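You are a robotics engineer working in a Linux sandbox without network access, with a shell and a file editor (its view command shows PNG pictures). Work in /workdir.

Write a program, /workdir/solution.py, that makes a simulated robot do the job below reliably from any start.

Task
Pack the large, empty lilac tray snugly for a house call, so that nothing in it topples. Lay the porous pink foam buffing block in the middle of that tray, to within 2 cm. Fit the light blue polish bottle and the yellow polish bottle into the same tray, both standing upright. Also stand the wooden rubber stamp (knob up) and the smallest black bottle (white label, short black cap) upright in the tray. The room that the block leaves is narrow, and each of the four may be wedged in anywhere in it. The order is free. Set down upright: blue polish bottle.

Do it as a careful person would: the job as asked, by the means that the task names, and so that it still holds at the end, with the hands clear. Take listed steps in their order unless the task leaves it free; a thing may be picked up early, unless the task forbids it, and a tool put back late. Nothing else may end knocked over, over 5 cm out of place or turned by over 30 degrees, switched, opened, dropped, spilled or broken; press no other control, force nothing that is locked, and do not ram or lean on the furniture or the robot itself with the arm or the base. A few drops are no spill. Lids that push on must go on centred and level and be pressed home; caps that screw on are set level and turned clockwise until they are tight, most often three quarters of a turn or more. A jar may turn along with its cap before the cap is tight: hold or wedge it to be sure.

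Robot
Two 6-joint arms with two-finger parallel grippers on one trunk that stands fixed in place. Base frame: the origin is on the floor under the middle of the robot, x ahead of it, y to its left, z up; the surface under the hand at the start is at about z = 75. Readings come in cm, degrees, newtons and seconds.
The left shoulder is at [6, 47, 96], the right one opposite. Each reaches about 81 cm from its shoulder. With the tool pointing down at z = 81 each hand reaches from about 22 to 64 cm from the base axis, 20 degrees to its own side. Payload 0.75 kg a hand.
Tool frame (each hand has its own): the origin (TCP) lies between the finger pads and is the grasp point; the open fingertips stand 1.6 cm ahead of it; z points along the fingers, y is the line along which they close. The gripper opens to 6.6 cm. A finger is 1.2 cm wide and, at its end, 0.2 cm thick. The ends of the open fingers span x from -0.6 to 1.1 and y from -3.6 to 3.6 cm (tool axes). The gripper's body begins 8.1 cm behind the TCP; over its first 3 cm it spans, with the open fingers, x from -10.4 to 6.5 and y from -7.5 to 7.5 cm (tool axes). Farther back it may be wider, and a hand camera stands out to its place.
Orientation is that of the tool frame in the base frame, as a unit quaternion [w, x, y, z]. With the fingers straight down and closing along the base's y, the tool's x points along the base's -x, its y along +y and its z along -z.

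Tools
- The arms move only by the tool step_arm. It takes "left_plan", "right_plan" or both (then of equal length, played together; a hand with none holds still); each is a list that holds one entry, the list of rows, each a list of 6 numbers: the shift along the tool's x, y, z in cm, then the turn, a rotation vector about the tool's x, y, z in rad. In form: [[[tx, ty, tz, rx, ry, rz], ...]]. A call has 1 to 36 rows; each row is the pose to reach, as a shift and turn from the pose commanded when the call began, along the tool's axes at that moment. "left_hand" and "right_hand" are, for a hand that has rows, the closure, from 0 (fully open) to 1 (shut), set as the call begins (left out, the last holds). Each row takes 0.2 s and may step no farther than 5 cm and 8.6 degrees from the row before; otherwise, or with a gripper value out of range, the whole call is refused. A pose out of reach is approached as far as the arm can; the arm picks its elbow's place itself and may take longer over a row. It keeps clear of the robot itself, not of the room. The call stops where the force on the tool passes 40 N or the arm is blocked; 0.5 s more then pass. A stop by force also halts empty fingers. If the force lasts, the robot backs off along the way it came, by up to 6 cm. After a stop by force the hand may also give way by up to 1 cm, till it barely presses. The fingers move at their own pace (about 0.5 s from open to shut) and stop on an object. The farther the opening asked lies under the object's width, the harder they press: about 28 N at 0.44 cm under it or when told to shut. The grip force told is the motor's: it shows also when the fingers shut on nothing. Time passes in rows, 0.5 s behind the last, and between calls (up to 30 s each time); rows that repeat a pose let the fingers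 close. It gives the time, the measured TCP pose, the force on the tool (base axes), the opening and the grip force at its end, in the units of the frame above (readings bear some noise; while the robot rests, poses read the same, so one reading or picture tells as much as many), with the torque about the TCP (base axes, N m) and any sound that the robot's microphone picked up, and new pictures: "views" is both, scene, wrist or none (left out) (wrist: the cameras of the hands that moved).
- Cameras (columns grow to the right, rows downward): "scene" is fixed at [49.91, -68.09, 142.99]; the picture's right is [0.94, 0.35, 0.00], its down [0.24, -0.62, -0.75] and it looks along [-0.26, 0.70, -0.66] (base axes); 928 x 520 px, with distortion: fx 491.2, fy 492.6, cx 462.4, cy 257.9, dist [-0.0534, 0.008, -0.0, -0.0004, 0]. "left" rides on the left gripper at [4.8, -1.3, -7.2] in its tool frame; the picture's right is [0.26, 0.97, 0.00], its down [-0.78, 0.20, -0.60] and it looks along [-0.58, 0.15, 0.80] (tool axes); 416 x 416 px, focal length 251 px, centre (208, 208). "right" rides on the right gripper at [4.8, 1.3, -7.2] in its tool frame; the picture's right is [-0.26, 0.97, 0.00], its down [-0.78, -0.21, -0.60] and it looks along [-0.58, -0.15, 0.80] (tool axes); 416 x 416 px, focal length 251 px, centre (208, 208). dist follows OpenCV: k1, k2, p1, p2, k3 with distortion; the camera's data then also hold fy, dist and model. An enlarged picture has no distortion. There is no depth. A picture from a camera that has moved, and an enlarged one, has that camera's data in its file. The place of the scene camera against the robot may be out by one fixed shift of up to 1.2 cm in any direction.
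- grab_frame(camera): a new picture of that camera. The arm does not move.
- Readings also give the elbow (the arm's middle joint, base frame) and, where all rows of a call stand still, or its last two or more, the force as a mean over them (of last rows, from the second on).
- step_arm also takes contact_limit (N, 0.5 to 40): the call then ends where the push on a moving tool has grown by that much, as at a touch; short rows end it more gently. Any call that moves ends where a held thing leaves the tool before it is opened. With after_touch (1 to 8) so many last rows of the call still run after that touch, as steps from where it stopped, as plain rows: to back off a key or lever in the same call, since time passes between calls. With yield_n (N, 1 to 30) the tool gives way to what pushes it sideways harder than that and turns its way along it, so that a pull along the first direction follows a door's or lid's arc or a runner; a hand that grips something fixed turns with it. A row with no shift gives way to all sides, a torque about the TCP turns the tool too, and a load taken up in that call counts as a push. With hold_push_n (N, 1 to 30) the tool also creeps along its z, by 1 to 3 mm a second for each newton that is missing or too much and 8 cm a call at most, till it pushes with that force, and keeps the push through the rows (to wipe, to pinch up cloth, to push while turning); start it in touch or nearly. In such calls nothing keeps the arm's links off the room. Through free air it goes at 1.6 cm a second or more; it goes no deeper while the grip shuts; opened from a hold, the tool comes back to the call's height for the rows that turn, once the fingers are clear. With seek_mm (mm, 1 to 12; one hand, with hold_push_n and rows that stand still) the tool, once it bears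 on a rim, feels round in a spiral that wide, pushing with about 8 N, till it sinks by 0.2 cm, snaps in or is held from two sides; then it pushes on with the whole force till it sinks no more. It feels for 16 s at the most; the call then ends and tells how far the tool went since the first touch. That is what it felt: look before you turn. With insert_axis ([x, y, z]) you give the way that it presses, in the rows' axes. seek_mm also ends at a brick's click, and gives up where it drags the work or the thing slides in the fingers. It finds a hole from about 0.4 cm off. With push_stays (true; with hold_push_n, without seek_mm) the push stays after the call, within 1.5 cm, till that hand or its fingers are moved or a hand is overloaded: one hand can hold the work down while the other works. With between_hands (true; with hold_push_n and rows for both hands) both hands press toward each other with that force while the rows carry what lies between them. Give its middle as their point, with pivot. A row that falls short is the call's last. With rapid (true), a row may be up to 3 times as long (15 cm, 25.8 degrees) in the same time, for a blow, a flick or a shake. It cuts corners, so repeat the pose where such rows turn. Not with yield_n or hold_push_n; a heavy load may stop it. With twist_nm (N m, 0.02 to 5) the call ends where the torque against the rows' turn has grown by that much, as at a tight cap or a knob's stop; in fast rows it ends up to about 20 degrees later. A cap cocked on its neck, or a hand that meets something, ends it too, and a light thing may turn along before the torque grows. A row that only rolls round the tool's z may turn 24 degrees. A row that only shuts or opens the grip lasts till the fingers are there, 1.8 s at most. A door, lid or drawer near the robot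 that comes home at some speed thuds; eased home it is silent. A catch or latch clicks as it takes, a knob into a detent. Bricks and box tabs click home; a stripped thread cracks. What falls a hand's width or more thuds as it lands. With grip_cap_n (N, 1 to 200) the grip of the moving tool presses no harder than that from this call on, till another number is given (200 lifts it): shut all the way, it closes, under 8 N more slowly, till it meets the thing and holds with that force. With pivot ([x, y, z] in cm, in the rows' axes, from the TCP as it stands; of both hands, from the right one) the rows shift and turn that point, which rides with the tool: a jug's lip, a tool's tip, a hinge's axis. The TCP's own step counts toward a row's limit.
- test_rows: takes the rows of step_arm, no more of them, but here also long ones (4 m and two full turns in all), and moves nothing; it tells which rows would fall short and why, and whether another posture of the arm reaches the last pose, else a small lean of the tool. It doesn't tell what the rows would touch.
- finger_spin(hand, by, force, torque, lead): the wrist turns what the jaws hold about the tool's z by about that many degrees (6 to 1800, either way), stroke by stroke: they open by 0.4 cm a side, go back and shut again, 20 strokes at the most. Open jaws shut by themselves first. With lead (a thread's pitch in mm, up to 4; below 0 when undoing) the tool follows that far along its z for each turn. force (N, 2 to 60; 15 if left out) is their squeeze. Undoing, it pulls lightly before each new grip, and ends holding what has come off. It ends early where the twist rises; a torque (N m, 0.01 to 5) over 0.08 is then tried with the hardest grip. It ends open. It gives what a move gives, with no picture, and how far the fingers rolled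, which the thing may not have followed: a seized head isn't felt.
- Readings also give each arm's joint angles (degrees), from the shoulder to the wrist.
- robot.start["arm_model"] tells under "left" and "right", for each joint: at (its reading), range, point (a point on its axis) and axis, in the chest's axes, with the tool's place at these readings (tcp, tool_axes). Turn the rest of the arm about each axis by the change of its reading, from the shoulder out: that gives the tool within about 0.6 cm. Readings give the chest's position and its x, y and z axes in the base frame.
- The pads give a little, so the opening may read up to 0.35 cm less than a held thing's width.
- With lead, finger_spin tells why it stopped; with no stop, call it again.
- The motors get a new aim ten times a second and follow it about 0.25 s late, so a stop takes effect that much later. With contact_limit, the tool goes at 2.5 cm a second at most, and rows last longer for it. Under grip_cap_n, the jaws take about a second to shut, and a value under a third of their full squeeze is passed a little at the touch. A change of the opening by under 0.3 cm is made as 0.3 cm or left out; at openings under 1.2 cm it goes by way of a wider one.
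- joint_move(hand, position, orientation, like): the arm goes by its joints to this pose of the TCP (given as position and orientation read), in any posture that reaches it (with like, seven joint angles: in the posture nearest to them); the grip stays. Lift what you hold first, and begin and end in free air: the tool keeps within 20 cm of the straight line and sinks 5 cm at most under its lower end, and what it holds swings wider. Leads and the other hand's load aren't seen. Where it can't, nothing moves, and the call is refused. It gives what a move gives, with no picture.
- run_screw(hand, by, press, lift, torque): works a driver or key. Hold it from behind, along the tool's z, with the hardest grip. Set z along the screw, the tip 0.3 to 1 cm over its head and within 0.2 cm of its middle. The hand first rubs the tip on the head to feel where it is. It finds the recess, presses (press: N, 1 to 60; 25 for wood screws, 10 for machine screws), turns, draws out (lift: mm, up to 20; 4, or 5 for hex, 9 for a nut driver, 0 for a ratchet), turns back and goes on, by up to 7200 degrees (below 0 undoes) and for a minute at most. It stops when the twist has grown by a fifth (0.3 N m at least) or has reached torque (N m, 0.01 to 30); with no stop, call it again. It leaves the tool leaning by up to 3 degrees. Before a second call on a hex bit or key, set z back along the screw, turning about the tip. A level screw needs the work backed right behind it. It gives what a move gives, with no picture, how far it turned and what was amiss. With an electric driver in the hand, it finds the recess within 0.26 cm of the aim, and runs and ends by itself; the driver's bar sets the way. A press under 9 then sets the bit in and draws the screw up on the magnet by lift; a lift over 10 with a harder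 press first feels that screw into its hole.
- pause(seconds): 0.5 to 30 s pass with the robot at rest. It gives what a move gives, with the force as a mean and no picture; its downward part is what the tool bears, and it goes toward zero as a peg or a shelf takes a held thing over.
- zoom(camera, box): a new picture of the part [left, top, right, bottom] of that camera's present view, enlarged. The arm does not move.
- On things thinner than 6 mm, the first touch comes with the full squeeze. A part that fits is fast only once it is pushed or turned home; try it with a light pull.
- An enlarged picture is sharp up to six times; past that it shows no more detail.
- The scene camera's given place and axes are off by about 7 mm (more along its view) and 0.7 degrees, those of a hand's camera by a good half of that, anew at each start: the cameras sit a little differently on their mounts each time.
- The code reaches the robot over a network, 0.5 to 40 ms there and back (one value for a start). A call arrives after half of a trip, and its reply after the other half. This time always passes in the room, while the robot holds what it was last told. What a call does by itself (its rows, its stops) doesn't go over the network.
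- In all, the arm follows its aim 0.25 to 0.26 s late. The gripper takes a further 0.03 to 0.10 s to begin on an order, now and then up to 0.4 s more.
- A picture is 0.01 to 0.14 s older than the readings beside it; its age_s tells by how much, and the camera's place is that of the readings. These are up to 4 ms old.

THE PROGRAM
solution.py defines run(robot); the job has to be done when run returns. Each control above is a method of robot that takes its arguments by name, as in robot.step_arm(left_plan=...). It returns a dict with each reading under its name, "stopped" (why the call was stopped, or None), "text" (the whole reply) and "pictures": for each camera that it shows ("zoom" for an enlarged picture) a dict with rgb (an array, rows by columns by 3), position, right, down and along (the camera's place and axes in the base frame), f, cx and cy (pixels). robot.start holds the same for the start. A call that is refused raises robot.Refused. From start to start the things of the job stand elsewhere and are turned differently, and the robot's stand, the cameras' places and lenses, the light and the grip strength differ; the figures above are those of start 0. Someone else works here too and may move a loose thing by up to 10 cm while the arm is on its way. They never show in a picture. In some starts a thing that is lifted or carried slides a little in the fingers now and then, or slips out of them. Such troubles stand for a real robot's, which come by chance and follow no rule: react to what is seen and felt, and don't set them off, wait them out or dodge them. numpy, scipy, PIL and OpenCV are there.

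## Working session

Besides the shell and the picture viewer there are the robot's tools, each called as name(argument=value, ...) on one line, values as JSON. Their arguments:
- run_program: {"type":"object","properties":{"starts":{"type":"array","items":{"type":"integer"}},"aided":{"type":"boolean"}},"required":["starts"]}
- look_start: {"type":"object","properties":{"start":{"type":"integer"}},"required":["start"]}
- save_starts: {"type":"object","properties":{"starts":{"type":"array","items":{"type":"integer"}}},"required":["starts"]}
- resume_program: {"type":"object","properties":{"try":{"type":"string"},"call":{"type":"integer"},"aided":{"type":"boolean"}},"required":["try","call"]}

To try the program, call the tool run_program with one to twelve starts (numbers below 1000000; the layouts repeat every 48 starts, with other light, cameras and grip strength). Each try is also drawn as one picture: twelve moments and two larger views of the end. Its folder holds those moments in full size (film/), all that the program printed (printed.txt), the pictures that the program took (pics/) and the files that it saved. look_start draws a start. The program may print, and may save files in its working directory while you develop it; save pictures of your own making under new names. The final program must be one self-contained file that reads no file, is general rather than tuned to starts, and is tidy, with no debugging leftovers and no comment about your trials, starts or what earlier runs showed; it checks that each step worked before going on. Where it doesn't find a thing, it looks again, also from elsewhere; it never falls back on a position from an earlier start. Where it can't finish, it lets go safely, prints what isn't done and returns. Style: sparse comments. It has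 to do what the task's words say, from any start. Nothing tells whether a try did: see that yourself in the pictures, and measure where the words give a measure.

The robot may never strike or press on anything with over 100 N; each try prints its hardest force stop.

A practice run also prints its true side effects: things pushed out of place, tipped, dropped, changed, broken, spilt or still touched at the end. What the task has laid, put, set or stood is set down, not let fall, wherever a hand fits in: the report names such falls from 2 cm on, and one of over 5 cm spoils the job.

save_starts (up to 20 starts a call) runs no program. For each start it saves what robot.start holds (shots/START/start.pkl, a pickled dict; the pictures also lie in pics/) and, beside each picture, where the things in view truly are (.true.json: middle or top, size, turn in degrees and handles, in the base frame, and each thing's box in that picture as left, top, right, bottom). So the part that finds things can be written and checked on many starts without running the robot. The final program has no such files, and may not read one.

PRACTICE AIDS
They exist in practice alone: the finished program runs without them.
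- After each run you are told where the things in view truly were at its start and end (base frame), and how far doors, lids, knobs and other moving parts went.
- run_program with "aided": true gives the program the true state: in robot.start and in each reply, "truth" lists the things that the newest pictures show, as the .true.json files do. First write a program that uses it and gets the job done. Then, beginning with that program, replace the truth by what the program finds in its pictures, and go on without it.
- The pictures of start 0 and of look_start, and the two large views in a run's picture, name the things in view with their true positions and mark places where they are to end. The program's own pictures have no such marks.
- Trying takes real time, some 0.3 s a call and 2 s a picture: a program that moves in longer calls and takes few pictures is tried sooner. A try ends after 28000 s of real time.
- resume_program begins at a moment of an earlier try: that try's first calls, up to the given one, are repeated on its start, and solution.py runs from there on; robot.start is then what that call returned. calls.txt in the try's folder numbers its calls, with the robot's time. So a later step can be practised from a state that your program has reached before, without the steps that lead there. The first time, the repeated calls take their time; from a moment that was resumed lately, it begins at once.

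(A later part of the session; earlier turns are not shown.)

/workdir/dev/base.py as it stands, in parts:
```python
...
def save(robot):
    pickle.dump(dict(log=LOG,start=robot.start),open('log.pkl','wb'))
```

View /tmp/m35.png

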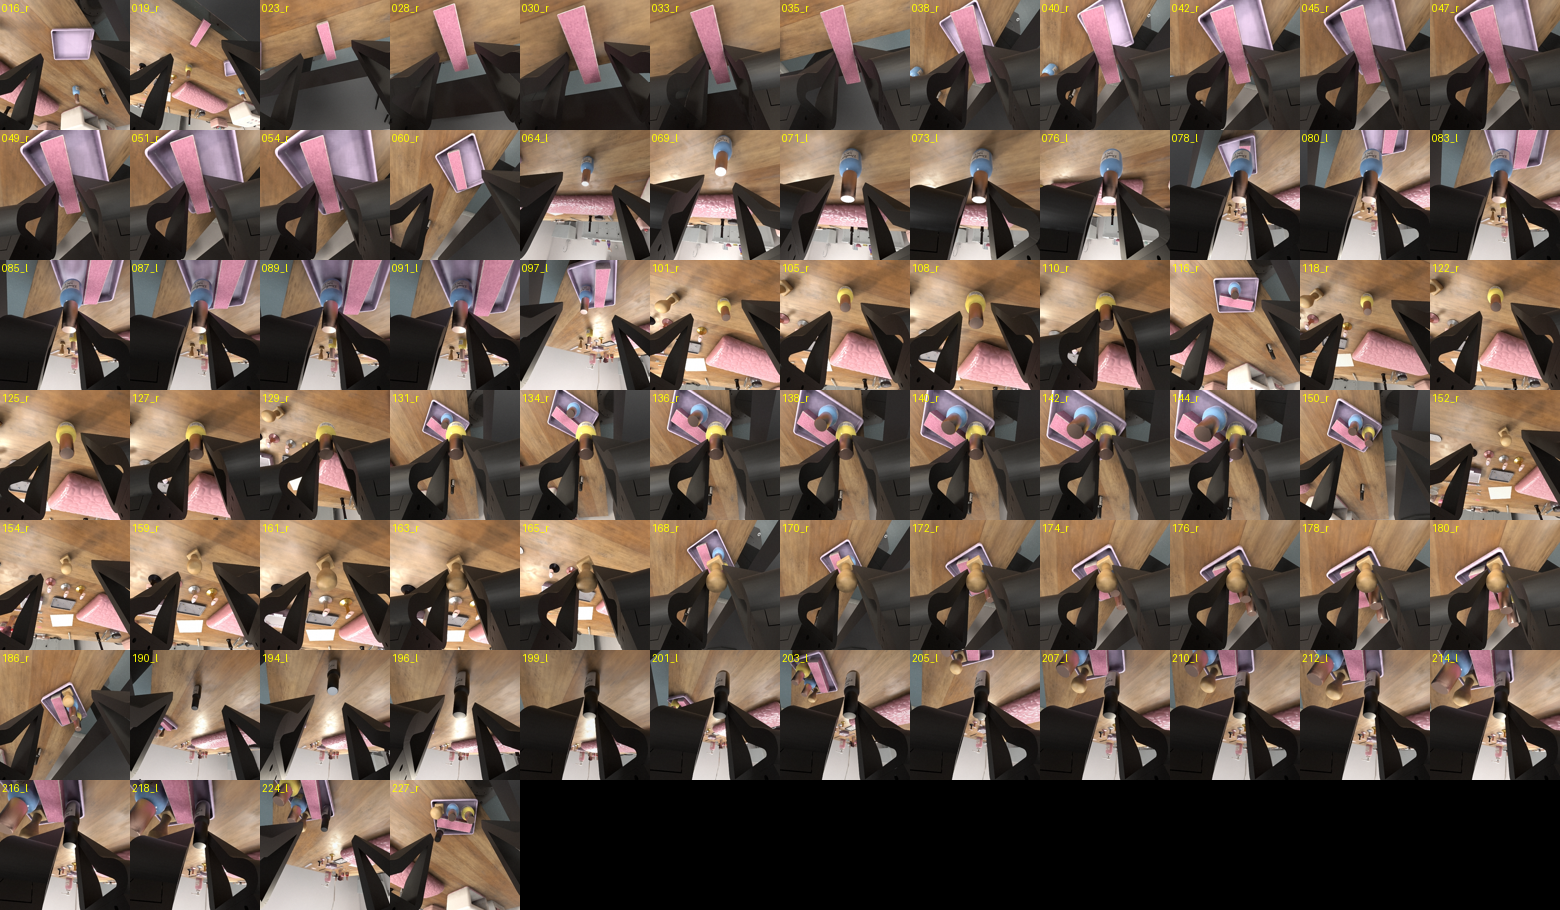

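View /tmp/m37.png

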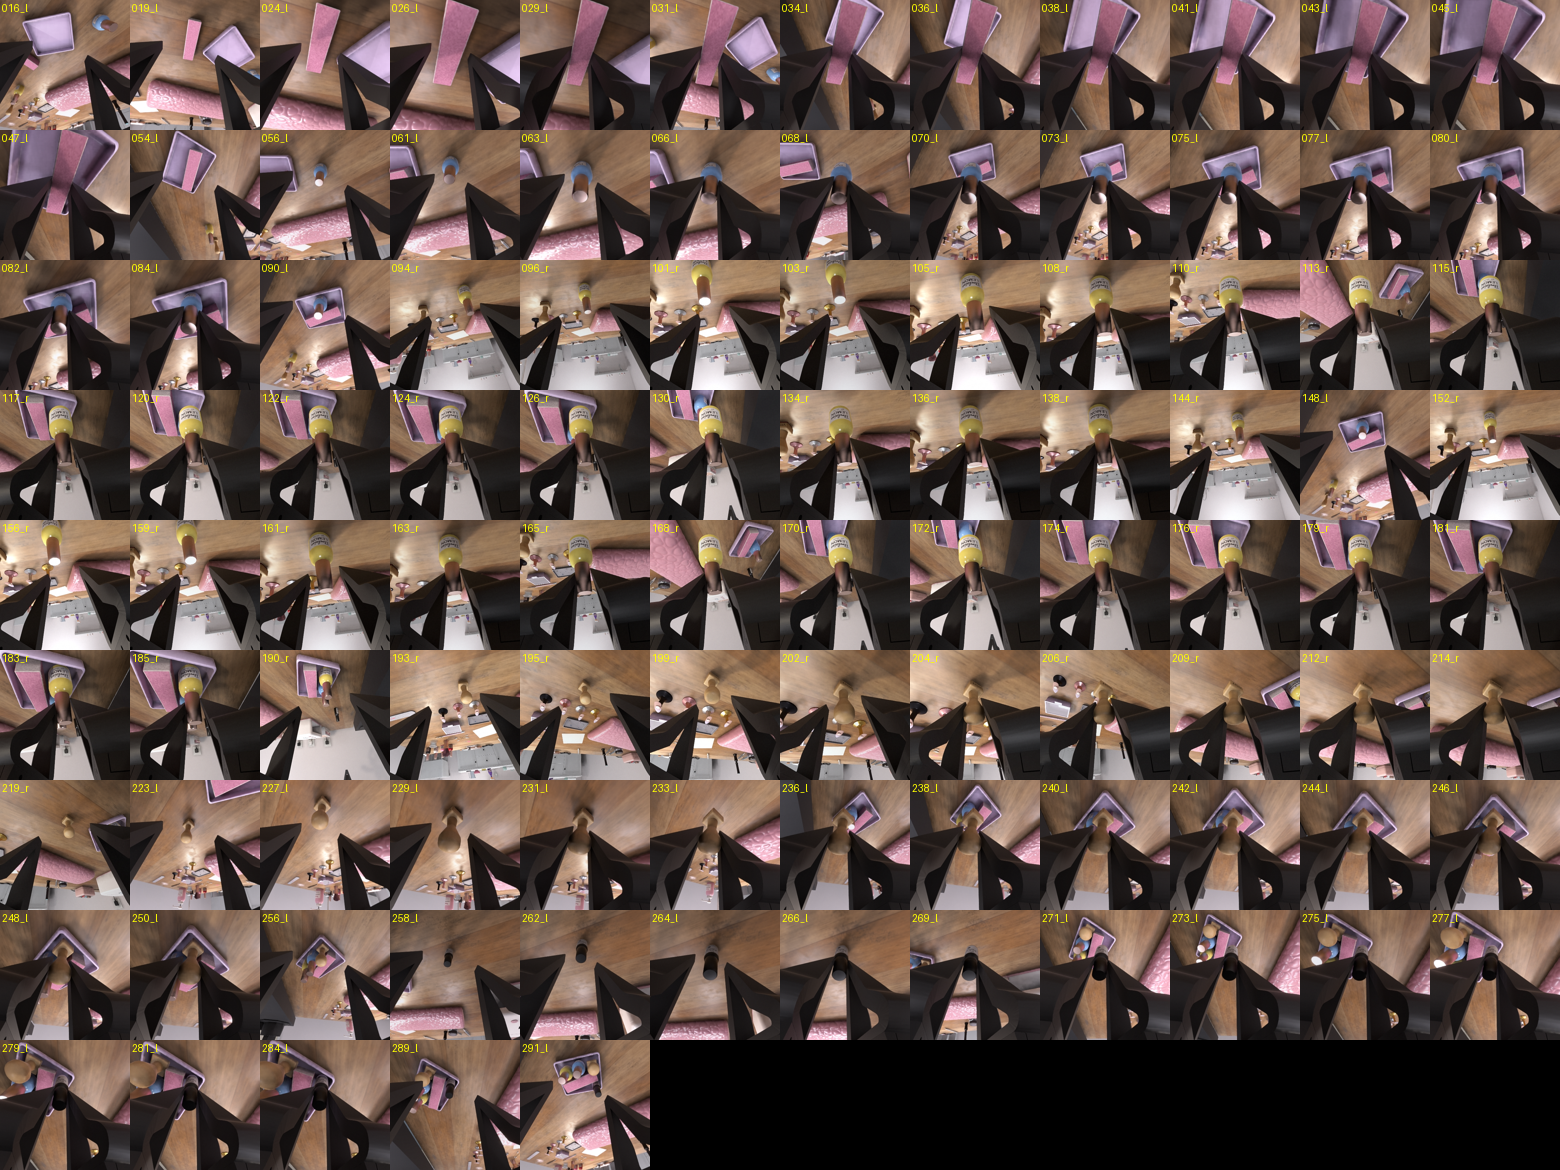

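run_program(starts=[44,45,46,47,518,565,7777,31415,27182,60606,777777,987654])

```text
start 44: the program ran to its end; ended at 301 s after 185 calls; force stops 0; side effects: none; picture: runs/033_start44/film.png
truly, at the start (base frame, cm): buffing block middle [26.6, -17.3, 76.2], turned 0.0 degrees; swab tray top [29.4, -2.5, 75.4], turned 165.0 degrees; primer bottle middle [32.0, 27.0, 77.4], turned -90.0 degrees; rubber stamp middle [45.5, -23.5, 78.3], turned 72.0 degrees; sky polish bottle middle [40.0, 18.0, 77.4], turned -90.0 degrees; lemon polish bottle middle [40.0, -18.0, 77.4], turned -90.0 degrees; lemon brush cap middle [40.0, -18.0, 78.9], turned -90.0 degrees; practice nail middle [50.5, -21.5, 78.6], turned 0.0 degrees; practice nail middle [51.1, -26.7, 78.6], turned 0.0 degrees; gold nail stand middle [50.5, -21.5, 76.8], turned 0.0 degrees; practice nail middle [50.5, -31.9, 78.6], turned 0.0 degrees; silver nail stand middle [51.1, -26.7, 76.8], turned 0.0 degrees; sky brush cap middle [40.0, 18.0, 78.9], turned -90.0 degrees; swab tray middle [29.4, -2.5, 75.9], turned 165.0 degrees; pink nail stand middle [50.5, -31.9, 76.8], turned 0.0 degrees; primer brush cap middle [32.0, 27.0, 78.7], turned -90.0 degrees
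truly, at the end (base frame, cm): buffing block middle [29.9, -1.6, 76.6], turned -3.0 degrees; swab tray top [29.5, -2.4, 75.4], turned 165.0 degrees; primer bottle middle [26.7, 1.3, 77.8], turned -73.0 degrees; rubber stamp middle [25.4, -4.1, 78.7], turned 75.0 degrees; sky polish bottle middle [28.7, -4.8, 77.8], turned -116.0 degrees; lemon polish bottle middle [32.2, -4.9, 77.8], turned -108.0 degrees; practice nail middle [51.1, -37.1, 78.6], turned 0.0 degrees; practice nail middle [50.5, -31.9, 78.6], turned 0.0 degrees; black nail stand middle [51.1, -37.1, 76.8], turned 0.0 degrees; practice nail middle [51.1, -26.7, 78.6], turned 0.0 degrees; pink nail stand middle [50.5, -31.9, 76.8], turned 0.0 degrees; gel curing lamp middle [57.5, 43.0, 80.0], turned -90.0 degrees; practice nail middle [50.5, -21.5, 78.6], turned 0.0 degrees; emery board middle [48.8, -54.5, 75.2], turned -88.0 degrees; silver nail stand middle [51.1, -26.7, 76.8], turned 0.0 degrees; gold nail stand middle [50.5, -21.5, 76.8], turned 0.0 degrees
truly, parts that move: rhinestone box lid turns from 0 (shut) to 115 (open) degrees: -0 at the start, -0 to -0 on the way, -0 at the end; ninety second button slides from 0 (shut) to 2 (open) mm: -0 at the start, -0 to -0 on the way, -0 at the end
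All five things are in the tray.

start 45: the program ran to its end; ended at 328 s after 210 calls; force stops 0; side effects: none; picture: runs/033_start45/film.png
truly, at the start (base frame, cm): buffing block middle [30.2, -2.3, 76.2], turned 0.0 degrees; swab tray top [34.2, 12.2, 75.4], turned 66.0 degrees; primer bottle middle [37.0, 32.0, 77.4], turned -90.0 degrees; rubber stamp middle [32.9, -31.7, 78.3], turned -8.0 degrees; sky polish bottle middle [45.0, 23.0, 77.4], turned -90.0 degrees; lemon polish bottle middle [45.0, -13.0, 77.4], turned -90.0 degrees; primer brush cap middle [37.0, 32.0, 78.7], turned -90.0 degrees; sky brush cap middle [45.0, 23.0, 78.9], turned -90.0 degrees; lemon brush cap middle [45.0, -13.0, 78.9], turned -90.0 degrees; ninety second button middle [57.0, 44.0, 85.0], slid to -0.0 (shut 0.0, open 0.2); sixty second button middle [57.0, 48.0, 85.0], slid to -0.0 (shut 0.0, open 0.2); swab tray middle [34.2, 12.2, 75.9], turned 66.0 degrees; practice nail middle [55.5, -16.5, 78.6], turned 0.0 degrees; gel curing lamp middle [62.5, 48.0, 80.0], turned -90.0 degrees; gold nail stand middle [55.5, -16.5, 76.8], turned 0.0 degrees; practice nail middle [56.1, -21.7, 78.6], turned 0.0 degrees
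truly, at the end (base frame, cm): buffing block middle [35.4, 11.4, 76.6], turned -102.0 degrees; swab tray top [34.4, 12.0, 75.4], turned 66.0 degrees; primer bottle middle [38.8, 14.2, 77.8], turned -164.0 degrees; rubber stamp middle [33.5, 16.4, 78.7], turned -25.0 degrees; sky polish bottle middle [32.5, 13.1, 77.8], turned -132.0 degrees; lemon polish bottle middle [31.8, 10.0, 77.8], turned -38.0 degrees; sky brush cap middle [32.5, 13.1, 79.3], turned -132.0 degrees; primer brush cap middle [38.8, 14.2, 79.1], turned -164.0 degrees; lemon brush cap middle [31.8, 10.0, 79.3], turned -38.0 degrees; practice nail middle [56.1, -32.1, 78.6], turned 0.0 degrees; swab tray middle [34.4, 12.0, 75.9], turned 66.0 degrees; practice nail middle [55.5, -26.9, 78.6], turned 0.0 degrees; emery board middle [53.8, -49.5, 75.2], turned -88.0 degrees; black nail stand middle [56.1, -32.1, 76.8], turned 0.0 degrees; pink nail stand middle [55.5, -26.9, 76.8], turned 0.0 degrees; practice nail middle [56.1, -21.7, 78.6], turned 0.0 degrees
truly, parts that move: ninety second button slides from 0 (shut) to 2 (open) mm: -0 at the start, -0 to -0 on the way, -0 at the end; sixty second button slides from 0 (shut) to 2 (open) mm: -0 at the start, -0 to -0 on the way, -0 at the end
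All five things are in the tray.

start 46: the program ran to its end; ended at 423 s after 273 calls; force stops 0; side effects: none; picture: runs/033_start46/film.png
truly, at the start (base frame, cm): buffing block middle [25.3, -24.1, 76.2], turned 0.0 degrees; swab tray top [42.6, 4.0, 75.4], turned 109.0 degrees; primer bottle middle [32.0, 27.0, 77.4], turned -90.0 degrees; rubber stamp middle [26.8, -16.4, 78.3], turned -29.0 degrees; sky polish bottle middle [40.0, 18.0, 77.4], turned -90.0 degrees; lemon polish bottle middle [40.0, -18.0, 77.4], turned -90.0 degrees; lemon brush cap middle [40.0, -18.0, 78.9], turned -90.0 degrees; sky brush cap middle [40.0, 18.0, 78.9], turned -90.0 degrees; primer brush cap middle [32.0, 27.0, 78.7], turned -90.0 degrees; practice nail middle [50.5, -21.5, 78.6], turned 0.0 degrees; practice nail middle [51.1, -26.7, 78.6], turned 0.0 degrees; gold nail stand middle [50.5, -21.5, 76.8], turned 0.0 degrees; swab tray middle [42.6, 4.0, 75.9], turned 109.0 degrees; practice nail middle [50.5, -31.9, 78.6], turned 0.0 degrees; silver nail stand middle [51.1, -26.7, 76.8], turned 0.0 degrees; pink nail stand middle [50.5, -31.9, 76.8], turned 0.0 degrees
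truly, at the end (base frame, cm): buffing block middle [43.7, 4.1, 76.6], turned -59.0 degrees; swab tray top [42.8, 3.9, 75.4], turned 109.0 degrees; primer bottle middle [44.2, 8.3, 77.8], turned -114.0 degrees; rubber stamp middle [39.2, 6.3, 78.7], turned 19.0 degrees; sky polish bottle middle [40.6, 3.3, 77.8], turned -71.0 degrees; lemon polish bottle middle [42.4, 0.2, 77.8], turned -105.0 degrees; practice nail middle [51.1, -37.1, 78.6], turned 0.0 degrees; practice nail middle [50.5, -31.9, 78.6], turned 0.0 degrees; black nail stand middle [51.1, -37.1, 76.8], turned 0.0 degrees; practice nail middle [51.1, -26.7, 78.6], turned 0.0 degrees; pink nail stand middle [50.5, -31.9, 76.8], turned 0.0 degrees; emery board middle [48.8, -54.5, 75.2], turned -88.0 degrees; practice nail middle [50.5, -21.5, 78.6], turned 0.0 degrees; silver nail stand middle [51.1, -26.7, 76.8], turned 0.0 degrees; gold nail stand middle [50.5, -21.5, 76.8], turned 0.0 degrees; primer brush cap middle [44.2, 8.3, 79.1], turned -114.0 degrees
truly, parts that move: ninety second button slides from 0 (shut) to 2 (open) mm: -0 at the start, -0 to -0 on the way, -0 at the end
All five things are in the tray.

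start 47: the program ran to its end; ended at 361 s after 227 calls; force stops 0; side effects: none; picture: runs/033_start47/film.png
truly, at the start (base frame, cm): buffing block middle [27.4, -17.9, 76.2], turned 0.0 degrees; swab tray top [27.8, 8.5, 75.4], turned -95.0 degrees; primer bottle middle [32.0, 27.0, 77.4], turned -90.0 degrees; rubber stamp middle [30.0, -25.3, 78.3], turned -88.0 degrees; sky polish bottle middle [40.0, 18.0, 77.4], turned -90.0 degrees; lemon polish bottle middle [40.0, -18.0, 77.4], turned -90.0 degrees; sky brush cap middle [40.0, 18.0, 78.9], turned -90.0 degrees; lemon brush cap middle [40.0, -18.0, 78.9], turned -90.0 degrees; primer brush cap middle [32.0, 27.0, 78.7], turned -90.0 degrees; swab tray middle [27.8, 8.5, 75.9], turned -95.0 degrees; practice nail middle [50.5, -21.5, 78.6], turned 0.0 degrees; gold nail stand middle [50.5, -21.5, 76.8], turned 0.0 degrees; practice nail middle [51.1, -26.7, 78.6], turned 0.0 degrees; ninety second button middle [52.0, 39.0, 85.0], slid to -0.0 (shut 0.0, open 0.2); silver nail stand middle [51.1, -26.7, 76.8], turned 0.0 degrees; sixty second button middle [52.0, 43.0, 85.0], slid to -0.0 (shut 0.0, open 0.2)
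truly, at the end (base frame, cm): buffing block middle [29.0, 8.2, 76.6], turned 97.0 degrees; swab tray top [27.9, 8.3, 75.4], turned -95.0 degrees; primer bottle middle [31.2, 11.7, 77.8], turned -139.0 degrees; rubber stamp middle [25.7, 12.0, 78.7], turned -96.0 degrees; sky polish bottle middle [25.8, 8.7, 77.8], turned -112.0 degrees; lemon polish bottle middle [26.0, 5.3, 77.8], turned -31.0 degrees; ninety second button middle [52.0, 39.0, 85.0], slid to -0.0 (shut 0.0, open 0.2); sixty second button middle [52.0, 43.0, 85.0], slid to -0.0 (shut 0.0, open 0.2); thirty second button middle [52.0, 47.0, 85.0], slid to -0.0 (shut 0.0, open 0.2); practice nail middle [51.1, -37.1, 78.6], turned 0.0 degrees; practice nail middle [50.5, -31.9, 78.6], turned 0.0 degrees; primer brush cap middle [31.2, 11.7, 79.1], turned -139.0 degrees; black nail stand middle [51.1, -37.1, 76.8], turned 0.0 degrees; practice nail middle [51.1, -26.7, 78.6], turned 0.0 degrees; pink nail stand middle [50.5, -31.9, 76.8], turned 0.0 degrees; gel curing lamp middle [57.5, 43.0, 80.0], turned -90.0 degrees
truly, parts that move: ninety second button slides from 0 (shut) to 2 (open) mm: -0 at the start, -0 to -0 on the way, -0 at the end; sixty second button slides from 0 (shut) to 2 (open) mm: -0 at the start, -0 to -0 on the way, -0 at the end; thirty second button slides from 0 (shut) to 2 (open) mm: -0 at the start, -0 to -0 on the way, -0 at the end; rhinestone box lid turns from 0 (shut) to 115 (open) degrees: -0 at the start, -0 to -0 on the way, -0 at the end
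All five things are in the tray.

start 518: the program ran to its end; ended at 456 s after 303 calls; force stops 0; side effects: none; picture: runs/033_start518/film.png
truly, at the start (base frame, cm): buffing block middle [36.7, -12.9, 76.2], turned 0.0 degrees; swab tray top [26.7, -1.4, 75.4], turned -137.0 degrees; primer bottle middle [32.0, 27.0, 77.4], turned -90.0 degrees; rubber stamp middle [29.8, -32.4, 78.3], turned 83.0 degrees; sky polish bottle middle [40.0, 18.0, 77.4], turned -90.0 degrees; lemon polish bottle middle [40.0, -18.0, 77.4], turned -90.0 degrees; lemon brush cap middle [40.0, -18.0, 78.9], turned -90.0 degrees; swab tray middle [26.7, -1.4, 75.9], turned -137.0 degrees; practice nail middle [50.5, -21.5, 78.6], turned 0.0 degrees; sky brush cap middle [40.0, 18.0, 78.9], turned -90.0 degrees; practice nail middle [51.1, -26.7, 78.6], turned 0.0 degrees; gold nail stand middle [50.5, -21.5, 76.8], turned 0.0 degrees; primer brush cap middle [32.0, 27.0, 78.7], turned -90.0 degrees; silver nail stand middle [51.1, -26.7, 76.8], turned 0.0 degrees; practice nail middle [50.5, -31.9, 78.6], turned 0.0 degrees; pink nail stand middle [50.5, -31.9, 76.8], turned 0.0 degrees
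truly, at the end (base frame, cm): buffing block middle [27.5, -2.2, 76.6], turned 31.0 degrees; swab tray top [26.8, -1.3, 75.4], turned -137.0 degrees; primer bottle middle [26.0, -5.8, 77.8], turned -134.0 degrees; rubber stamp middle [22.6, -1.7, 78.7], turned 44.0 degrees; sky polish bottle middle [25.1, 0.1, 77.8], turned -108.0 degrees; lemon polish bottle middle [28.2, 2.2, 77.8], turned -115.0 degrees; practice nail middle [51.1, -37.1, 78.6], turned 0.0 degrees; practice nail middle [50.5, -31.9, 78.6], turned 0.0 degrees; black nail stand middle [51.1, -37.1, 76.8], turned 0.0 degrees; practice nail middle [51.1, -26.7, 78.6], turned 0.0 degrees; pink nail stand middle [50.5, -31.9, 76.8], turned 0.0 degrees; emery board middle [48.8, -54.5, 75.2], turned -88.0 degrees; practice nail middle [50.5, -21.5, 78.6], turned 0.0 degrees; silver nail stand middle [51.1, -26.7, 76.8], turned 0.0 degrees; gold nail stand middle [50.5, -21.5, 76.8], turned 0.0 degrees; primer brush cap middle [26.0, -5.8, 79.1], turned -134.0 degrees
truly, parts that move: ninety second button slides from 0 (shut) to 2 (open) mm: -0 at the start, -0 to -0 on the way, -0 at the end; sixty second button slides from 0 (shut) to 2 (open) mm: -0 at the start, -0 to -0 on the way, -0 at the end; thirty second button slides from 0 (shut) to 2 (open) mm: -0 at the start, -0 to -0 on the way, -0 at the end
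Trying again: the black bottle has met something on its way down
Trying again: the black bottle has met something on its way down
All five things are in the tray.

start 565: the program ran to its end; ended at 407 s after 245 calls; force stops 0; side effects: none; picture: runs/033_start565/film.png
truly, at the start (base frame, cm): buffing block middle [28.1, 1.7, 76.2], turned 0.0 degrees; swab tray top [29.5, 12.0, 75.4], turned -122.0 degrees; primer bottle middle [27.0, 32.0, 77.4], turned -90.0 degrees; rubber stamp middle [38.2, -24.3, 78.3], turned -100.0 degrees; sky polish bottle middle [35.0, 23.0, 77.4], turned -90.0 degrees; lemon polish bottle middle [35.0, -13.0, 77.4], turned -90.0 degrees; sky brush cap middle [35.0, 23.0, 78.9], turned -90.0 degrees; ninety second button middle [47.0, 44.0, 85.0], slid to -0.0 (shut 0.0, open 0.2); lemon brush cap middle [35.0, -13.0, 78.9], turned -90.0 degrees; primer brush cap middle [27.0, 32.0, 78.7], turned -90.0 degrees; sixty second button middle [47.0, 48.0, 85.0], slid to -0.0 (shut 0.0, open 0.2); practice nail middle [45.5, -16.5, 78.6], turned 0.0 degrees; thirty second button middle [47.0, 52.0, 85.0], slid to -0.0 (shut 0.0, open 0.2); gel curing lamp middle [52.5, 48.0, 80.0], turned -90.0 degrees; practice nail middle [46.1, -21.7, 78.6], turned 0.0 degrees; gold nail stand middle [45.5, -16.5, 76.8], turned 0.0 degrees
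truly, at the end (base frame, cm): buffing block middle [30.5, 11.3, 76.6], turned -111.0 degrees; swab tray top [29.6, 11.9, 75.4], turned -122.0 degrees; primer bottle middle [34.1, 13.4, 77.8], turned -162.0 degrees; rubber stamp middle [29.3, 16.2, 78.7], turned -124.0 degrees; sky polish bottle middle [27.9, 13.1, 77.8], turned -117.0 degrees; lemon polish bottle middle [26.7, 10.1, 77.8], turned 5.0 degrees; ninety second button middle [47.0, 44.0, 85.0], slid to -0.0 (shut 0.0, open 0.2); sixty second button middle [47.0, 48.0, 85.0], slid to -0.0 (shut 0.0, open 0.2); thirty second button middle [47.0, 52.0, 85.0], slid to -0.0 (shut 0.0, open 0.2); practice nail middle [46.1, -32.1, 78.6], turned 0.0 degrees; practice nail middle [45.5, -26.9, 78.6], turned 0.0 degrees; black nail stand middle [46.1, -32.1, 76.8], turned 0.0 degrees; emery board middle [43.8, -49.5, 75.2], turned -88.0 degrees; gel curing lamp middle [52.5, 48.0, 80.0], turned -90.0 degrees; sky brush cap middle [27.9, 13.1, 79.3], turned -117.0 degrees; pink nail stand middle [45.5, -26.9, 76.8], turned 0.0 degrees
truly, parts that move: ninety second button slides from 0 (shut) to 2 (open) mm: -0 at the start, -0 to -0 on the way, -0 at the end; sixty second button slides from 0 (shut) to 2 (open) mm: -0 at the start, -0 to -0 on the way, -0 at the end; thirty second button slides from 0 (shut) to 2 (open) mm: -0 at the start, -0 to -0 on the way, -0 at the end; rhinestone box lid turns from 0 (shut) to 115 (open) degrees: -0 at the start, -0 to -0 on the way, -0 at the end
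All five things are in the tray.

start 7777: the program ran to its end; ended at 506 s after 295 calls; force stops 0; side effects: none; picture: runs/033_start7777/film.png
truly, at the start (base frame, cm): buffing block middle [29.5, -1.4, 76.2], turned 0.0 degrees; swab tray top [43.3, 11.1, 75.4], turned 173.0 degrees; primer bottle middle [37.0, 32.0, 77.4], turned -90.0 degrees; rubber stamp middle [41.8, -31.9, 78.3], turned -74.0 degrees; sky polish bottle middle [45.0, 23.0, 77.4], turned -90.0 degrees; lemon polish bottle middle [45.0, -13.0, 77.4], turned -90.0 degrees; lemon brush cap middle [45.0, -13.0, 78.9], turned -90.0 degrees; sky brush cap middle [45.0, 23.0, 78.9], turned -90.0 degrees; primer brush cap middle [37.0, 32.0, 78.7], turned -90.0 degrees; practice nail middle [55.5, -16.5, 78.6], turned 0.0 degrees; practice nail middle [56.1, -21.7, 78.6], turned 0.0 degrees; gold nail stand middle [55.5, -16.5, 76.8], turned 0.0 degrees; swab tray middle [43.3, 11.1, 75.9], turned 173.0 degrees; practice nail middle [55.5, -26.9, 78.6], turned 0.0 degrees; silver nail stand middle [56.1, -21.7, 76.8], turned 0.0 degrees; pink nail stand middle [55.5, -26.9, 76.8], turned 0.0 degrees
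truly, at the end (base frame, cm): buffing block middle [43.6, 9.9, 76.6], turned -19.0 degrees; swab tray top [43.4, 11.0, 75.4], turned 173.0 degrees; primer bottle middle [39.5, 8.5, 77.8], turned -132.0 degrees; rubber stamp middle [40.3, 14.1, 78.7], turned -7.0 degrees; sky polish bottle middle [43.7, 13.1, 77.8], turned -117.0 degrees; lemon polish bottle middle [47.1, 12.0, 77.8], turned -125.0 degrees; sky brush cap middle [43.7, 13.1, 79.3], turned -117.0 degrees; practice nail middle [56.1, -32.1, 78.6], turned 0.0 degrees; practice nail middle [55.5, -26.9, 78.6], turned 0.0 degrees; emery board middle [53.8, -49.5, 75.2], turned -88.0 degrees; primer brush cap middle [39.5, 8.5, 79.1], turned -132.0 degrees; lemon brush cap middle [47.1, 12.0, 79.3], turned -125.0 degrees; black nail stand middle [56.1, -32.1, 76.8], turned 0.0 degrees; pink nail stand middle [55.5, -26.9, 76.8], turned 0.0 degrees; practice nail middle [56.1, -21.7, 78.6], turned 0.0 degrees; swab tray middle [43.4, 11.0, 75.9], turned 173.0 degrees
truly, parts that move: sixty second button slides from 0 (shut) to 2 (open) mm: -0 at the start, -0 to -0 on the way, -0 at the end; rhinestone box lid turns from 0 (shut) to 115 (open) degrees: -0 at the start, -0 to -0 on the way, -0 at the end; ninety second button slides from 0 (shut) to 2 (open) mm: -0 at the start, -0 to -0 on the way, -0 at the end; thirty second button slides from 0 (shut) to 2 (open) mm: -0 at the start, -0 to -0 on the way, -0 at the end
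Trying again: the right arm was stopped: stopped in row 11 (right hand): the held thing left the tool; the commanded pose is now the measured one
All five things are in the tray.

start 31415: the program ran to its end; ended at 372 s after 222 calls; force stops 0; side effects: none; picture: runs/033_start31415/film.png
truly, at the start (base frame, cm): buffing block middle [36.0, -3.0, 76.2], turned 0.0 degrees; swab tray top [40.5, 7.7, 75.4], turned 59.0 degrees; primer bottle middle [32.0, 32.0, 77.4], turned -90.0 degrees; rubber stamp middle [38.3, -19.0, 78.3], turned 81.0 degrees; sky polish bottle middle [40.0, 23.0, 77.4], turned -90.0 degrees; lemon polish bottle middle [40.0, -13.0, 77.4], turned -90.0 degrees; lemon brush cap middle [40.0, -13.0, 78.9], turned -90.0 degrees; sky brush cap middle [40.0, 23.0, 78.9], turned -90.0 degrees; primer brush cap middle [32.0, 32.0, 78.7], turned -90.0 degrees; ninety second button middle [52.0, 44.0, 85.0], slid to -0.0 (shut 0.0, open 0.2); practice nail middle [50.5, -16.5, 78.6], turned 0.0 degrees; practice nail middle [51.1, -21.7, 78.6], turned 0.0 degrees; gold nail stand middle [50.5, -16.5, 76.8], turned 0.0 degrees; practice nail middle [50.5, -26.9, 78.6], turned 0.0 degrees; silver nail stand middle [51.1, -21.7, 76.8], turned 0.0 degrees; swab tray middle [40.5, 7.7, 75.9], turned 59.0 degrees
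truly, at the end (base frame, cm): buffing block middle [41.3, 6.9, 76.6], turned -110.0 degrees; swab tray top [40.5, 7.4, 75.4], turned 58.0 degrees; primer bottle middle [45.2, 8.8, 77.8], turned -144.0 degrees; rubber stamp middle [39.9, 12.0, 78.7], turned 59.0 degrees; sky polish bottle middle [38.9, 8.6, 77.8], turned -128.0 degrees; lemon polish bottle middle [37.6, 5.8, 77.8], turned -43.0 degrees; practice nail middle [51.1, -32.1, 78.6], turned 0.0 degrees; practice nail middle [50.5, -26.9, 78.6], turned 0.0 degrees; emery board middle [48.8, -49.5, 75.2], turned -88.0 degrees; black nail stand middle [51.1, -32.1, 76.8], turned 0.0 degrees; pink nail stand middle [50.5, -26.9, 76.8], turned 0.0 degrees; practice nail middle [51.1, -21.7, 78.6], turned 0.0 degrees; sky brush cap middle [38.9, 8.6, 79.3], turned -128.0 degrees; silver nail stand middle [51.1, -21.7, 76.8], turned 0.0 degrees; practice nail middle [50.5, -16.5, 78.6], turned 0.0 degrees; lemon brush cap middle [37.6, 5.8, 79.3], turned -43.0 degrees
truly, parts that move: ninety second button slides from 0 (shut) to 2 (open) mm: -0 at the start, -0 to -0 on the way, -0 at the end; sixty second button slides from 0 (shut) to 2 (open) mm: -0 at the start, -0 to -0 on the way, -0 at the end; thirty second button slides from 0 (shut) to 2 (open) mm: -0 at the start, -0 to -0 on the way, -0 at the end
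All five things are in the tray.

start 27182: the program ran to its end; ended at 378 s after 235 calls; force stops 0; side effects: none; picture: runs/033_start27182/film.png
truly, at the start (base frame, cm): buffing block middle [40.0, -12.6, 76.2], turned 0.0 degrees; swab tray top [34.1, 11.7, 75.4], turned -96.0 degrees; primer bottle middle [37.0, 27.0, 77.4], turned -90.0 degrees; rubber stamp middle [39.1, -27.9, 78.3], turned 45.0 degrees; sky polish bottle middle [45.0, 18.0, 77.4], turned -90.0 degrees; lemon polish bottle middle [45.0, -18.0, 77.4], turned -90.0 degrees; primer brush cap middle [37.0, 27.0, 78.7], turned -90.0 degrees; sky brush cap middle [45.0, 18.0, 78.9], turned -90.0 degrees; lemon brush cap middle [45.0, -18.0, 78.9], turned -90.0 degrees; swab tray middle [34.1, 11.7, 75.9], turned -96.0 degrees; ninety second button middle [57.0, 39.0, 85.0], slid to -0.0 (shut 0.0, open 0.2); practice nail middle [55.5, -21.5, 78.6], turned 0.0 degrees; sixty second button middle [57.0, 43.0, 85.0], slid to -0.0 (shut 0.0, open 0.2); gold nail stand middle [55.5, -21.5, 76.8], turned 0.0 degrees; practice nail middle [56.1, -26.7, 78.6], turned 0.0 degrees; silver nail stand middle [56.1, -26.7, 76.8], turned 0.0 degrees
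truly, at the end (base frame, cm): buffing block middle [35.1, 11.3, 76.6], turned 95.0 degrees; swab tray top [34.2, 11.7, 75.4], turned -97.0 degrees; primer bottle middle [37.4, 14.9, 77.8], turned -141.0 degrees; rubber stamp middle [31.7, 15.4, 78.7], turned 84.0 degrees; sky polish bottle middle [32.1, 11.9, 77.8], turned -112.0 degrees; lemon polish bottle middle [32.3, 8.6, 77.8], turned -20.0 degrees; ninety second button middle [57.0, 39.0, 85.0], slid to -0.0 (shut 0.0, open 0.2); sixty second button middle [57.0, 43.0, 85.0], slid to -0.0 (shut 0.0, open 0.2); primer brush cap middle [37.4, 14.9, 79.1], turned -141.0 degrees; sky brush cap middle [32.1, 11.9, 79.3], turned -112.0 degrees; practice nail middle [56.1, -37.1, 78.6], turned 0.0 degrees; practice nail middle [55.5, -31.9, 78.6], turned 0.0 degrees; lemon brush cap middle [32.3, 8.6, 79.3], turned -20.0 degrees; black nail stand middle [56.1, -37.1, 76.8], turned 0.0 degrees; practice nail middle [56.1, -26.7, 78.6], turned 0.0 degrees; pink nail stand middle [55.5, -31.9, 76.8], turned 0.0 degrees
truly, parts that move: ninety second button slides from 0 (shut) to 2 (open) mm: -0 at the start, -0 to -0 on the way, -0 at the end; sixty second button slides from 0 (shut) to 2 (open) mm: -0 at the start, -0 to -0 on the way, -0 at the end; rhinestone box lid turns from 0 (shut) to 115 (open) degrees: -0 at the start, -0 to -0 on the way, -0 at the end
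All five things are in the tray.

start 60606: the program ran to its end; ended at 345 s after 215 calls; force stops 0; side effects: none; picture: runs/033_start60606/film.png
truly, at the start (base frame, cm): buffing block middle [30.0, -11.4, 76.2], turned 0.0 degrees; swab tray top [30.7, -3.8, 75.4], turned -2.0 degrees; primer bottle middle [32.0, 32.0, 77.4], turned -90.0 degrees; rubber stamp middle [36.3, -32.2, 78.3], turned 82.0 degrees; sky polish bottle middle [40.0, 23.0, 77.4], turned -90.0 degrees; lemon polish bottle middle [40.0, -13.0, 77.4], turned -90.0 degrees; lemon brush cap middle [40.0, -13.0, 78.9], turned -90.0 degrees; sky brush cap middle [40.0, 23.0, 78.9], turned -90.0 degrees; swab tray middle [30.7, -3.8, 75.9], turned -2.0 degrees; practice nail middle [50.5, -16.5, 78.6], turned 0.0 degrees; practice nail middle [51.1, -21.7, 78.6], turned 0.0 degrees; gold nail stand middle [50.5, -16.5, 76.8], turned 0.0 degrees; practice nail middle [50.5, -26.9, 78.6], turned 0.0 degrees; primer brush cap middle [32.0, 32.0, 78.7], turned -90.0 degrees; silver nail stand middle [51.1, -21.7, 76.8], turned 0.0 degrees; pink nail stand middle [50.5, -26.9, 76.8], turned 0.0 degrees
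truly, at the end (base frame, cm): buffing block middle [30.9, -2.6, 76.6], turned 10.0 degrees; swab tray top [30.7, -3.8, 75.4], turned -2.0 degrees; primer bottle middle [27.1, -0.9, 77.8], turned -105.0 degrees; rubber stamp middle [27.1, -6.2, 78.7], turned 87.0 degrees; sky polish bottle middle [30.6, -6.2, 77.8], turned -79.0 degrees; lemon polish bottle middle [33.9, -5.3, 77.8], turned -87.0 degrees; practice nail middle [51.1, -32.1, 78.6], turned 0.0 degrees; practice nail middle [50.5, -26.9, 78.6], turned 0.0 degrees; emery board middle [48.8, -49.5, 75.2], turned -88.0 degrees; black nail stand middle [51.1, -32.1, 76.8], turned 0.0 degrees; pink nail stand middle [50.5, -26.9, 76.8], turned 0.0 degrees; practice nail middle [51.1, -21.7, 78.6], turned 0.0 degrees; silver nail stand middle [51.1, -21.7, 76.8], turned 0.0 degrees; sky brush cap middle [30.6, -6.2, 79.3], turned -79.0 degrees; practice nail middle [50.5, -16.5, 78.6], turned 0.0 degrees; lemon brush cap middle [33.9, -5.3, 79.3], turned -87.0 degrees
truly, parts that move: ninety second button slides from 0 (shut) to 2 (open) mm: -0 at the start, -0 to -0 on the way, -0 at the end; sixty second button slides from 0 (shut) to 2 (open) mm: -0 at the start, -0 to -0 on the way, -0 at the end; rhinestone box lid turns from 0 (shut) to 115 (open) degrees: -0 at the start, -0 to -0 on the way, -0 at the end
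Trying again: the left arm was stopped: stopped in row 8 (left hand): the held thing left the tool; the commanded pose is now the measured one
All five things are in the tray.

start 777777: the program ran to its end; ended at 363 s after 203 calls; force stops 0; side effects: none; picture: runs/033_start777777/film.png
truly, at the start (base frame, cm): buffing block middle [29.2, -2.6, 76.2], turned 0.0 degrees; swab tray top [46.1, 0.0, 75.4], turned -147.0 degrees; primer bottle middle [37.0, 32.0, 77.4], turned -90.0 degrees; rubber stamp middle [39.6, -33.6, 78.3], turned -146.0 degrees; sky polish bottle middle [45.0, 23.0, 77.4], turned -90.0 degrees; lemon polish bottle middle [45.0, -13.0, 77.4], turned -90.0 degrees; lemon brush cap middle [45.0, -13.0, 78.9], turned -90.0 degrees; swab tray middle [46.1, 0.0, 75.9], turned -147.0 degrees; sky brush cap middle [45.0, 23.0, 78.9], turned -90.0 degrees; practice nail middle [55.5, -16.5, 78.6], turned 0.0 degrees; primer brush cap middle [37.0, 32.0, 78.7], turned -90.0 degrees; gold nail stand middle [55.5, -16.5, 76.8], turned 0.0 degrees; practice nail middle [56.1, -21.7, 78.6], turned 0.0 degrees; silver nail stand middle [56.1, -21.7, 76.8], turned 0.0 degrees; practice nail middle [55.5, -26.9, 78.6], turned 0.0 degrees; pink nail stand middle [55.5, -26.9, 76.8], turned 0.0 degrees
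truly, at the end (base frame, cm): buffing block middle [46.9, -0.6, 76.6], turned -159.0 degrees; swab tray top [46.2, 0.1, 75.4], turned -147.0 degrees; primer bottle middle [44.7, -4.3, 77.8], turned -159.0 degrees; rubber stamp middle [42.0, 0.4, 78.7], turned -59.0 degrees; sky polish bottle middle [45.0, 1.8, 77.8], turned -162.0 degrees; lemon polish bottle middle [48.1, 3.5, 77.8], turned -71.0 degrees; ninety second button middle [57.0, 44.0, 85.0], slid to -0.0 (shut 0.0, open 0.2); practice nail middle [56.1, -32.1, 78.6], turned 0.0 degrees; practice nail middle [55.5, -26.9, 78.6], turned 0.0 degrees; emery board middle [53.8, -49.5, 75.2], turned -88.0 degrees; black nail stand middle [56.1, -32.1, 76.8], turned 0.0 degrees; pink nail stand middle [55.5, -26.9, 76.8], turned 0.0 degrees; practice nail middle [56.1, -21.7, 78.6], turned 0.0 degrees; gel curing lamp middle [62.5, 48.0, 80.0], turned -90.0 degrees; silver nail stand middle [56.1, -21.7, 76.8], turned 0.0 degrees; practice nail middle [55.5, -16.5, 78.6], turned 0.0 degrees
truly, parts that move: ninety second button slides from 0 (shut) to 2 (open) mm: -0 at the start, -0 to -0 on the way, -0 at the end; sixty second button slides from 0 (shut) to 2 (open) mm: -0 at the start, -0 to -0 on the way, -0 at the end; thirty second button slides from 0 (shut) to 2 (open) mm: -0 at the start, -0 to -0 on the way, -0 at the end; rhinestone box lid turns from 0 (shut) to 115 (open) degrees: -0 at the start, -0 to -0 on the way, -0 at the end
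All five things are in the tray.

start 987654: the program ran to its end; ended at 299 s after 183 calls; force stops 0; side effects: none; picture: runs/033_start987654/film.png
truly, at the start (base frame, cm): buffing block middle [39.0, -22.8, 76.2], turned 0.0 degrees; swab tray top [35.5, 0.7, 75.4], turned -141.0 degrees; primer bottle middle [37.0, 27.0, 77.4], turned -90.0 degrees; rubber stamp middle [34.8, -38.9, 78.3], turned 124.0 degrees; sky polish bottle middle [45.0, 18.0, 77.4], turned -90.0 degrees; lemon polish bottle middle [45.0, -18.0, 77.4], turned -90.0 degrees; sky brush cap middle [45.0, 18.0, 78.9], turned -90.0 degrees; primer brush cap middle [37.0, 27.0, 78.7], turned -90.0 degrees; swab tray middle [35.5, 0.7, 75.9], turned -141.0 degrees; ninety second button middle [57.0, 39.0, 85.0], slid to -0.0 (shut 0.0, open 0.2); lemon brush cap middle [45.0, -18.0, 78.9], turned -90.0 degrees; sixty second button middle [57.0, 43.0, 85.0], slid to -0.0 (shut 0.0, open 0.2); thirty second button middle [57.0, 47.0, 85.0], slid to -0.0 (shut 0.0, open 0.2); quilted arm rest middle [65.8, 3.4, 77.2]; gel curing lamp middle [62.5, 43.0, 80.0], turned -90.0 degrees; practice nail middle [55.5, -21.5, 78.6], turned 0.0 degrees
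truly, at the end (base frame, cm): buffing block middle [36.3, 0.0, 76.6], turned 27.0 degrees; swab tray top [35.6, 0.7, 75.4], turned -141.0 degrees; primer bottle middle [34.6, -4.1, 77.8], turned -53.0 degrees; rubber stamp middle [31.1, 0.6, 78.7], turned 128.0 degrees; sky polish bottle middle [34.2, 2.3, 77.8], turned -98.0 degrees; lemon polish bottle middle [37.2, 4.3, 77.8], turned -83.0 degrees; ninety second button middle [57.0, 39.0, 85.0], slid to -0.0 (shut 0.0, open 0.2); sixty second button middle [57.0, 43.0, 85.0], slid to -0.0 (shut 0.0, open 0.2); thirty second button middle [57.0, 47.0, 85.0], slid to -0.0 (shut 0.0, open 0.2); practice nail middle [56.1, -37.1, 78.6], turned 0.0 degrees; practice nail middle [55.5, -31.9, 78.6], turned 0.0 degrees; black nail stand middle [56.1, -37.1, 76.8], turned 0.0 degrees; practice nail middle [56.1, -26.7, 78.6], turned 0.0 degrees; pink nail stand middle [55.5, -31.9, 76.8], turned 0.0 degrees; emery board middle [53.8, -54.5, 75.2], turned -88.0 degrees; practice nail middle [55.5, -21.5, 78.6], turned 0.0 degrees
truly, parts that move: ninety second button slides from 0 (shut) to 2 (open) mm: -0 at the start, -0 to -0 on the way, -0 at the end; sixty second button slides from 0 (shut) to 2 (open) mm: -0 at the start, -0 to -0 on the way, -0 at the end; thirty second button slides from 0 (shut) to 2 (open) mm: -0 at the start, -0 to -0 on the way, -0 at the end
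All five things are in the tray.
```

```bash
cd /workdir; cp solution.py final_031.py; python - <<'E'
import glob
from PIL import Image,ImageDraw
for s,S,a in((518,150,165),):
    P=[p for p in sorted(glob.glob(f'runs/033_start{s}/pics/*.png')) if int(p.split('/')[-1][:3])>=a]
    n=10;W=Image.new('RGB',(n*S,-(-len(P)//n)*S))
    for i,p in enumerate(P):
        im=Image.open(p).convert('RGB').resize((S,S));ImageDraw.Draw(im).text((2,2),p.split("/")[-1][:5],fill='yellow');W.paste(im,(i%n*S,i//n*S))
    W.save(f'/tmp/m{s}.png')
E
sed -n 1,200p dev/suffix.py | cut -c1-220 | head -120
```

```text
# ================= development logging
import pickle as _pk, time as _tm, traceback as _tb
np.set_printoptions(precision=2, suppress=True, linewidth=200)
_L, _S = [], dict(call=0, truth={}, t0=_tm.time(), time=0)
_NM = {'swab tray': 'tray', 'buffing block': 'buffing block', 'sky polish bottle': 'blue bottle',
       'lemon polish bottle': 'yellow bottle', 'rubber stamp': 'stamp', 'primer bottle': 'black bottle'}


class _Robot:
    def __init__(s, r):
        s.r, s.start, s.Refused = r, r.start, r.Refused

    def __getattr__(s, name):
        def call(**k):
            o = getattr(s.r, name)(**k)
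            _S['call'] += 1
            _S['time'] = o.get('time', _S['time'])
            for t in o.get('truth') or []:
                if t['name'] in _NM and 'centre' in t:
                    _S['truth'][_NM[t['name']]] = t
            if name == 'step_arm' and 'out of reach' in o['text']:
                _say('SHORT', [l for l in o['text'].split('\n') if 'out of reach' in l])
            if name == 'step_arm':
                _L.append(dict(kind='step', call=_S['call'], r={a: b for a, b in o.items() if a not in ('pictures', 'text', 'truth')}))
            return o
        return call


_OUT = open('trace.txt', 'w')
def _say(*a):
    print(f"[{_S['call']:3d} {_S['time']:5.0f}s]", *a, file=_OUT, flush=True)
    if a[0] in ('END',):
        print(f"[{_S['call']:3d}]", *a)


_vi = View.__init__
def _view_init(s, picture, pose=None):
    _vi(s, picture, pose)
    s.call = _S['call']
    _L.append(dict(kind='view', call=s.call, f=s.f, centre=s.centre, pose=s.pose.copy(), truth=dict(_S['truth']),
                   png=cv2.imencode('.jpg', s.rgb[..., ::-1], [cv2.IMWRITE_JPEG_QUALITY, 97, cv2.IMWRITE_JPEG_SAMPLING_FACTOR, cv2.IMWRITE_JPEG_SAMPLING_FACTOR_444])[1]))
View.__init__ = _view_init

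_fit = fit
def fit(view, shape, guess, sigma, solids=(), pivot=None, tries=10, enough=.85):
    o = _fit(view, shape, guess, sigma, solids, pivot, tries, enough); T, m, _ = o
    import sys
    fr = sys._getframe(1)
    if fr.f_code.co_name == 'rated':
        return o
    fr = fr.f_back if fr.f_code.co_name == '<genexpr>' else fr
    th = None if fr.f_code.co_name == 'fit_filled' else fr.f_locals.get('thing')
    while th is None and fr.f_code.co_name == 'slipped' and (_f2 := locals().get('_f2', fr).f_back):
        th = _f2.f_locals.get('thing')
    uv = view.pixels(apply(T, outline(view, shape, T, solids)[0]))
    _L.append(dict(kind='fit', call=view.call, by=fr.f_code.co_name.replace('attempt', 'sight').replace('slipped', 'sight_load'), name=th.name if th else 'whole' if shape.light == .5 else 'fingers', pose=view.pose.copy()
                   solids=[s.astype(np.float32) for s in solids], pivot=pivot, T=T, match=m, uv=uv, parts=shape.parts if shape.light == .5 else None))
    d = T[:3, 3] - guess[:3, 3]
    _say('   fit', fr.f_code.co_name.replace('attempt', 'sight'), th.name if th else 'whole' if shape.light == .5 else 'fingers', f'm={m:.2f} n={len(uv)}', 'd', d, 'rot', np.degrees(turn_of(T[:3, :3] @ guess[:3, :3].T)).
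    return o

_ff = Job.fit_filled
def _fit_filled(s, view, sigma, solids, pivot, tries):
    o = _ff(s, view, sigma, solids, pivot, tries); T, m, _ = o
    guess = s.tray.pose
    _L.append(dict(kind='fit', call=view.call, by='sight', name='tray', pose=view.pose.copy(), guess=guess, sigma=sigma, solids=[], pivot=pivot, T=T, match=m, uv=np.zeros((0, 2))))
    _say('   fit sight tray', f'm={m:.2f}', 'd', (T - guess)[:3, 3], 'rot', np.degrees(turn_of(T[:3, :3] @ guess[:3, :3].T)).round(1), f'doubt {sigma[3]:.3f} {o[2]:.3f}')
    return o
Job.fit_filled = _fit_filled

_det = detect
def detect(view, thing, places, lying=False, *a, **k):
    T, s = _det(view, thing, places, lying, *a, **k)
    _say('   detect', thing.name, 'lying' if lying else '', f'{s:.2f}', None if T is None else T[:3, 3])
    if T is not None:
        _L.append(dict(kind='fit', call=view.call, by='detect', name=thing.name, T=T, match=s, uv=view.pixels(apply(T, outline(view, thing.shape, T)[0]))))
    return T, s

_mv = Arm.move
def _move(s, T, *a, **k):
    q0, aim0, lag0, sag0 = s.q, s.aim, s.friction.copy(), s.sag
    _mv(s, T, *a, **k)
    p = s.held[:3, 3] if s.load else np.zeros(3)
    e = apply(s.pose, p) - apply(T, p)
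    _L.append(dict(kind='move', call=_S['call'], side=s.side, T=T, q0=q0, aim0=aim0, lag0=lag0, sag0=sag0, goal=s.solve(T), q=s.q, aim=s.aim, e=e, k=k, load=bool(s.load)))
    _say('  move', s.side[0], apply(T, p), 'miss', e, 'w', s.width)
Arm.move = _move

_tr = Trouble.__init__
def _trouble(s, *a):
    _say('TROUBLE', *a, {n[:3]: (t['centre'], t['tilt']) for n, t in _S['truth'].items()})
    _tr(s, *a)
Trouble.__init__ = _trouble


def _rel(name):
    t = _S['truth']
    if 'tray' in t and name in t:
        c = spin(np.radians(t['tray']['yaw'])).T @ (np.array(t[name]['centre'][:2]) - t['tray']['centre'][:2])
        return np.r_[c, wrap(np.radians(t[name]['yaw'] - t['tray']['yaw']), np.pi), t[name]['tilt'], t[name]['foot_top_z'][0]]


def _wrap(name, show):
    f = getattr(Job, name, None)
    if f is None:
        return
    def g(s, *a, **k):
        o = f(s, *a, **k)
        show(s, o, *a)
        return o
    setattr(Job, name, g)


def _show_plan(s, o, thing, here, *a):
    arm, grasp, same, there, spot = o[:5]
    _say('PLAN', thing.name, arm.side, 'at', thing.pose[:3, 3], 'tilt', round(np.degrees(np.pi - lean_of(grasp))), 'reach/roll', None if here is None else np.array(arm.bearing(here @ same @ grasp))[[0, 2]],
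         'spot', None if spot is None else spot[:3, 3], 'there', np.array(arm.bearing((s.in_tray(s.slots[thing]) if spot is None else spot) @ there @ grasp))[[0, 2]])
```

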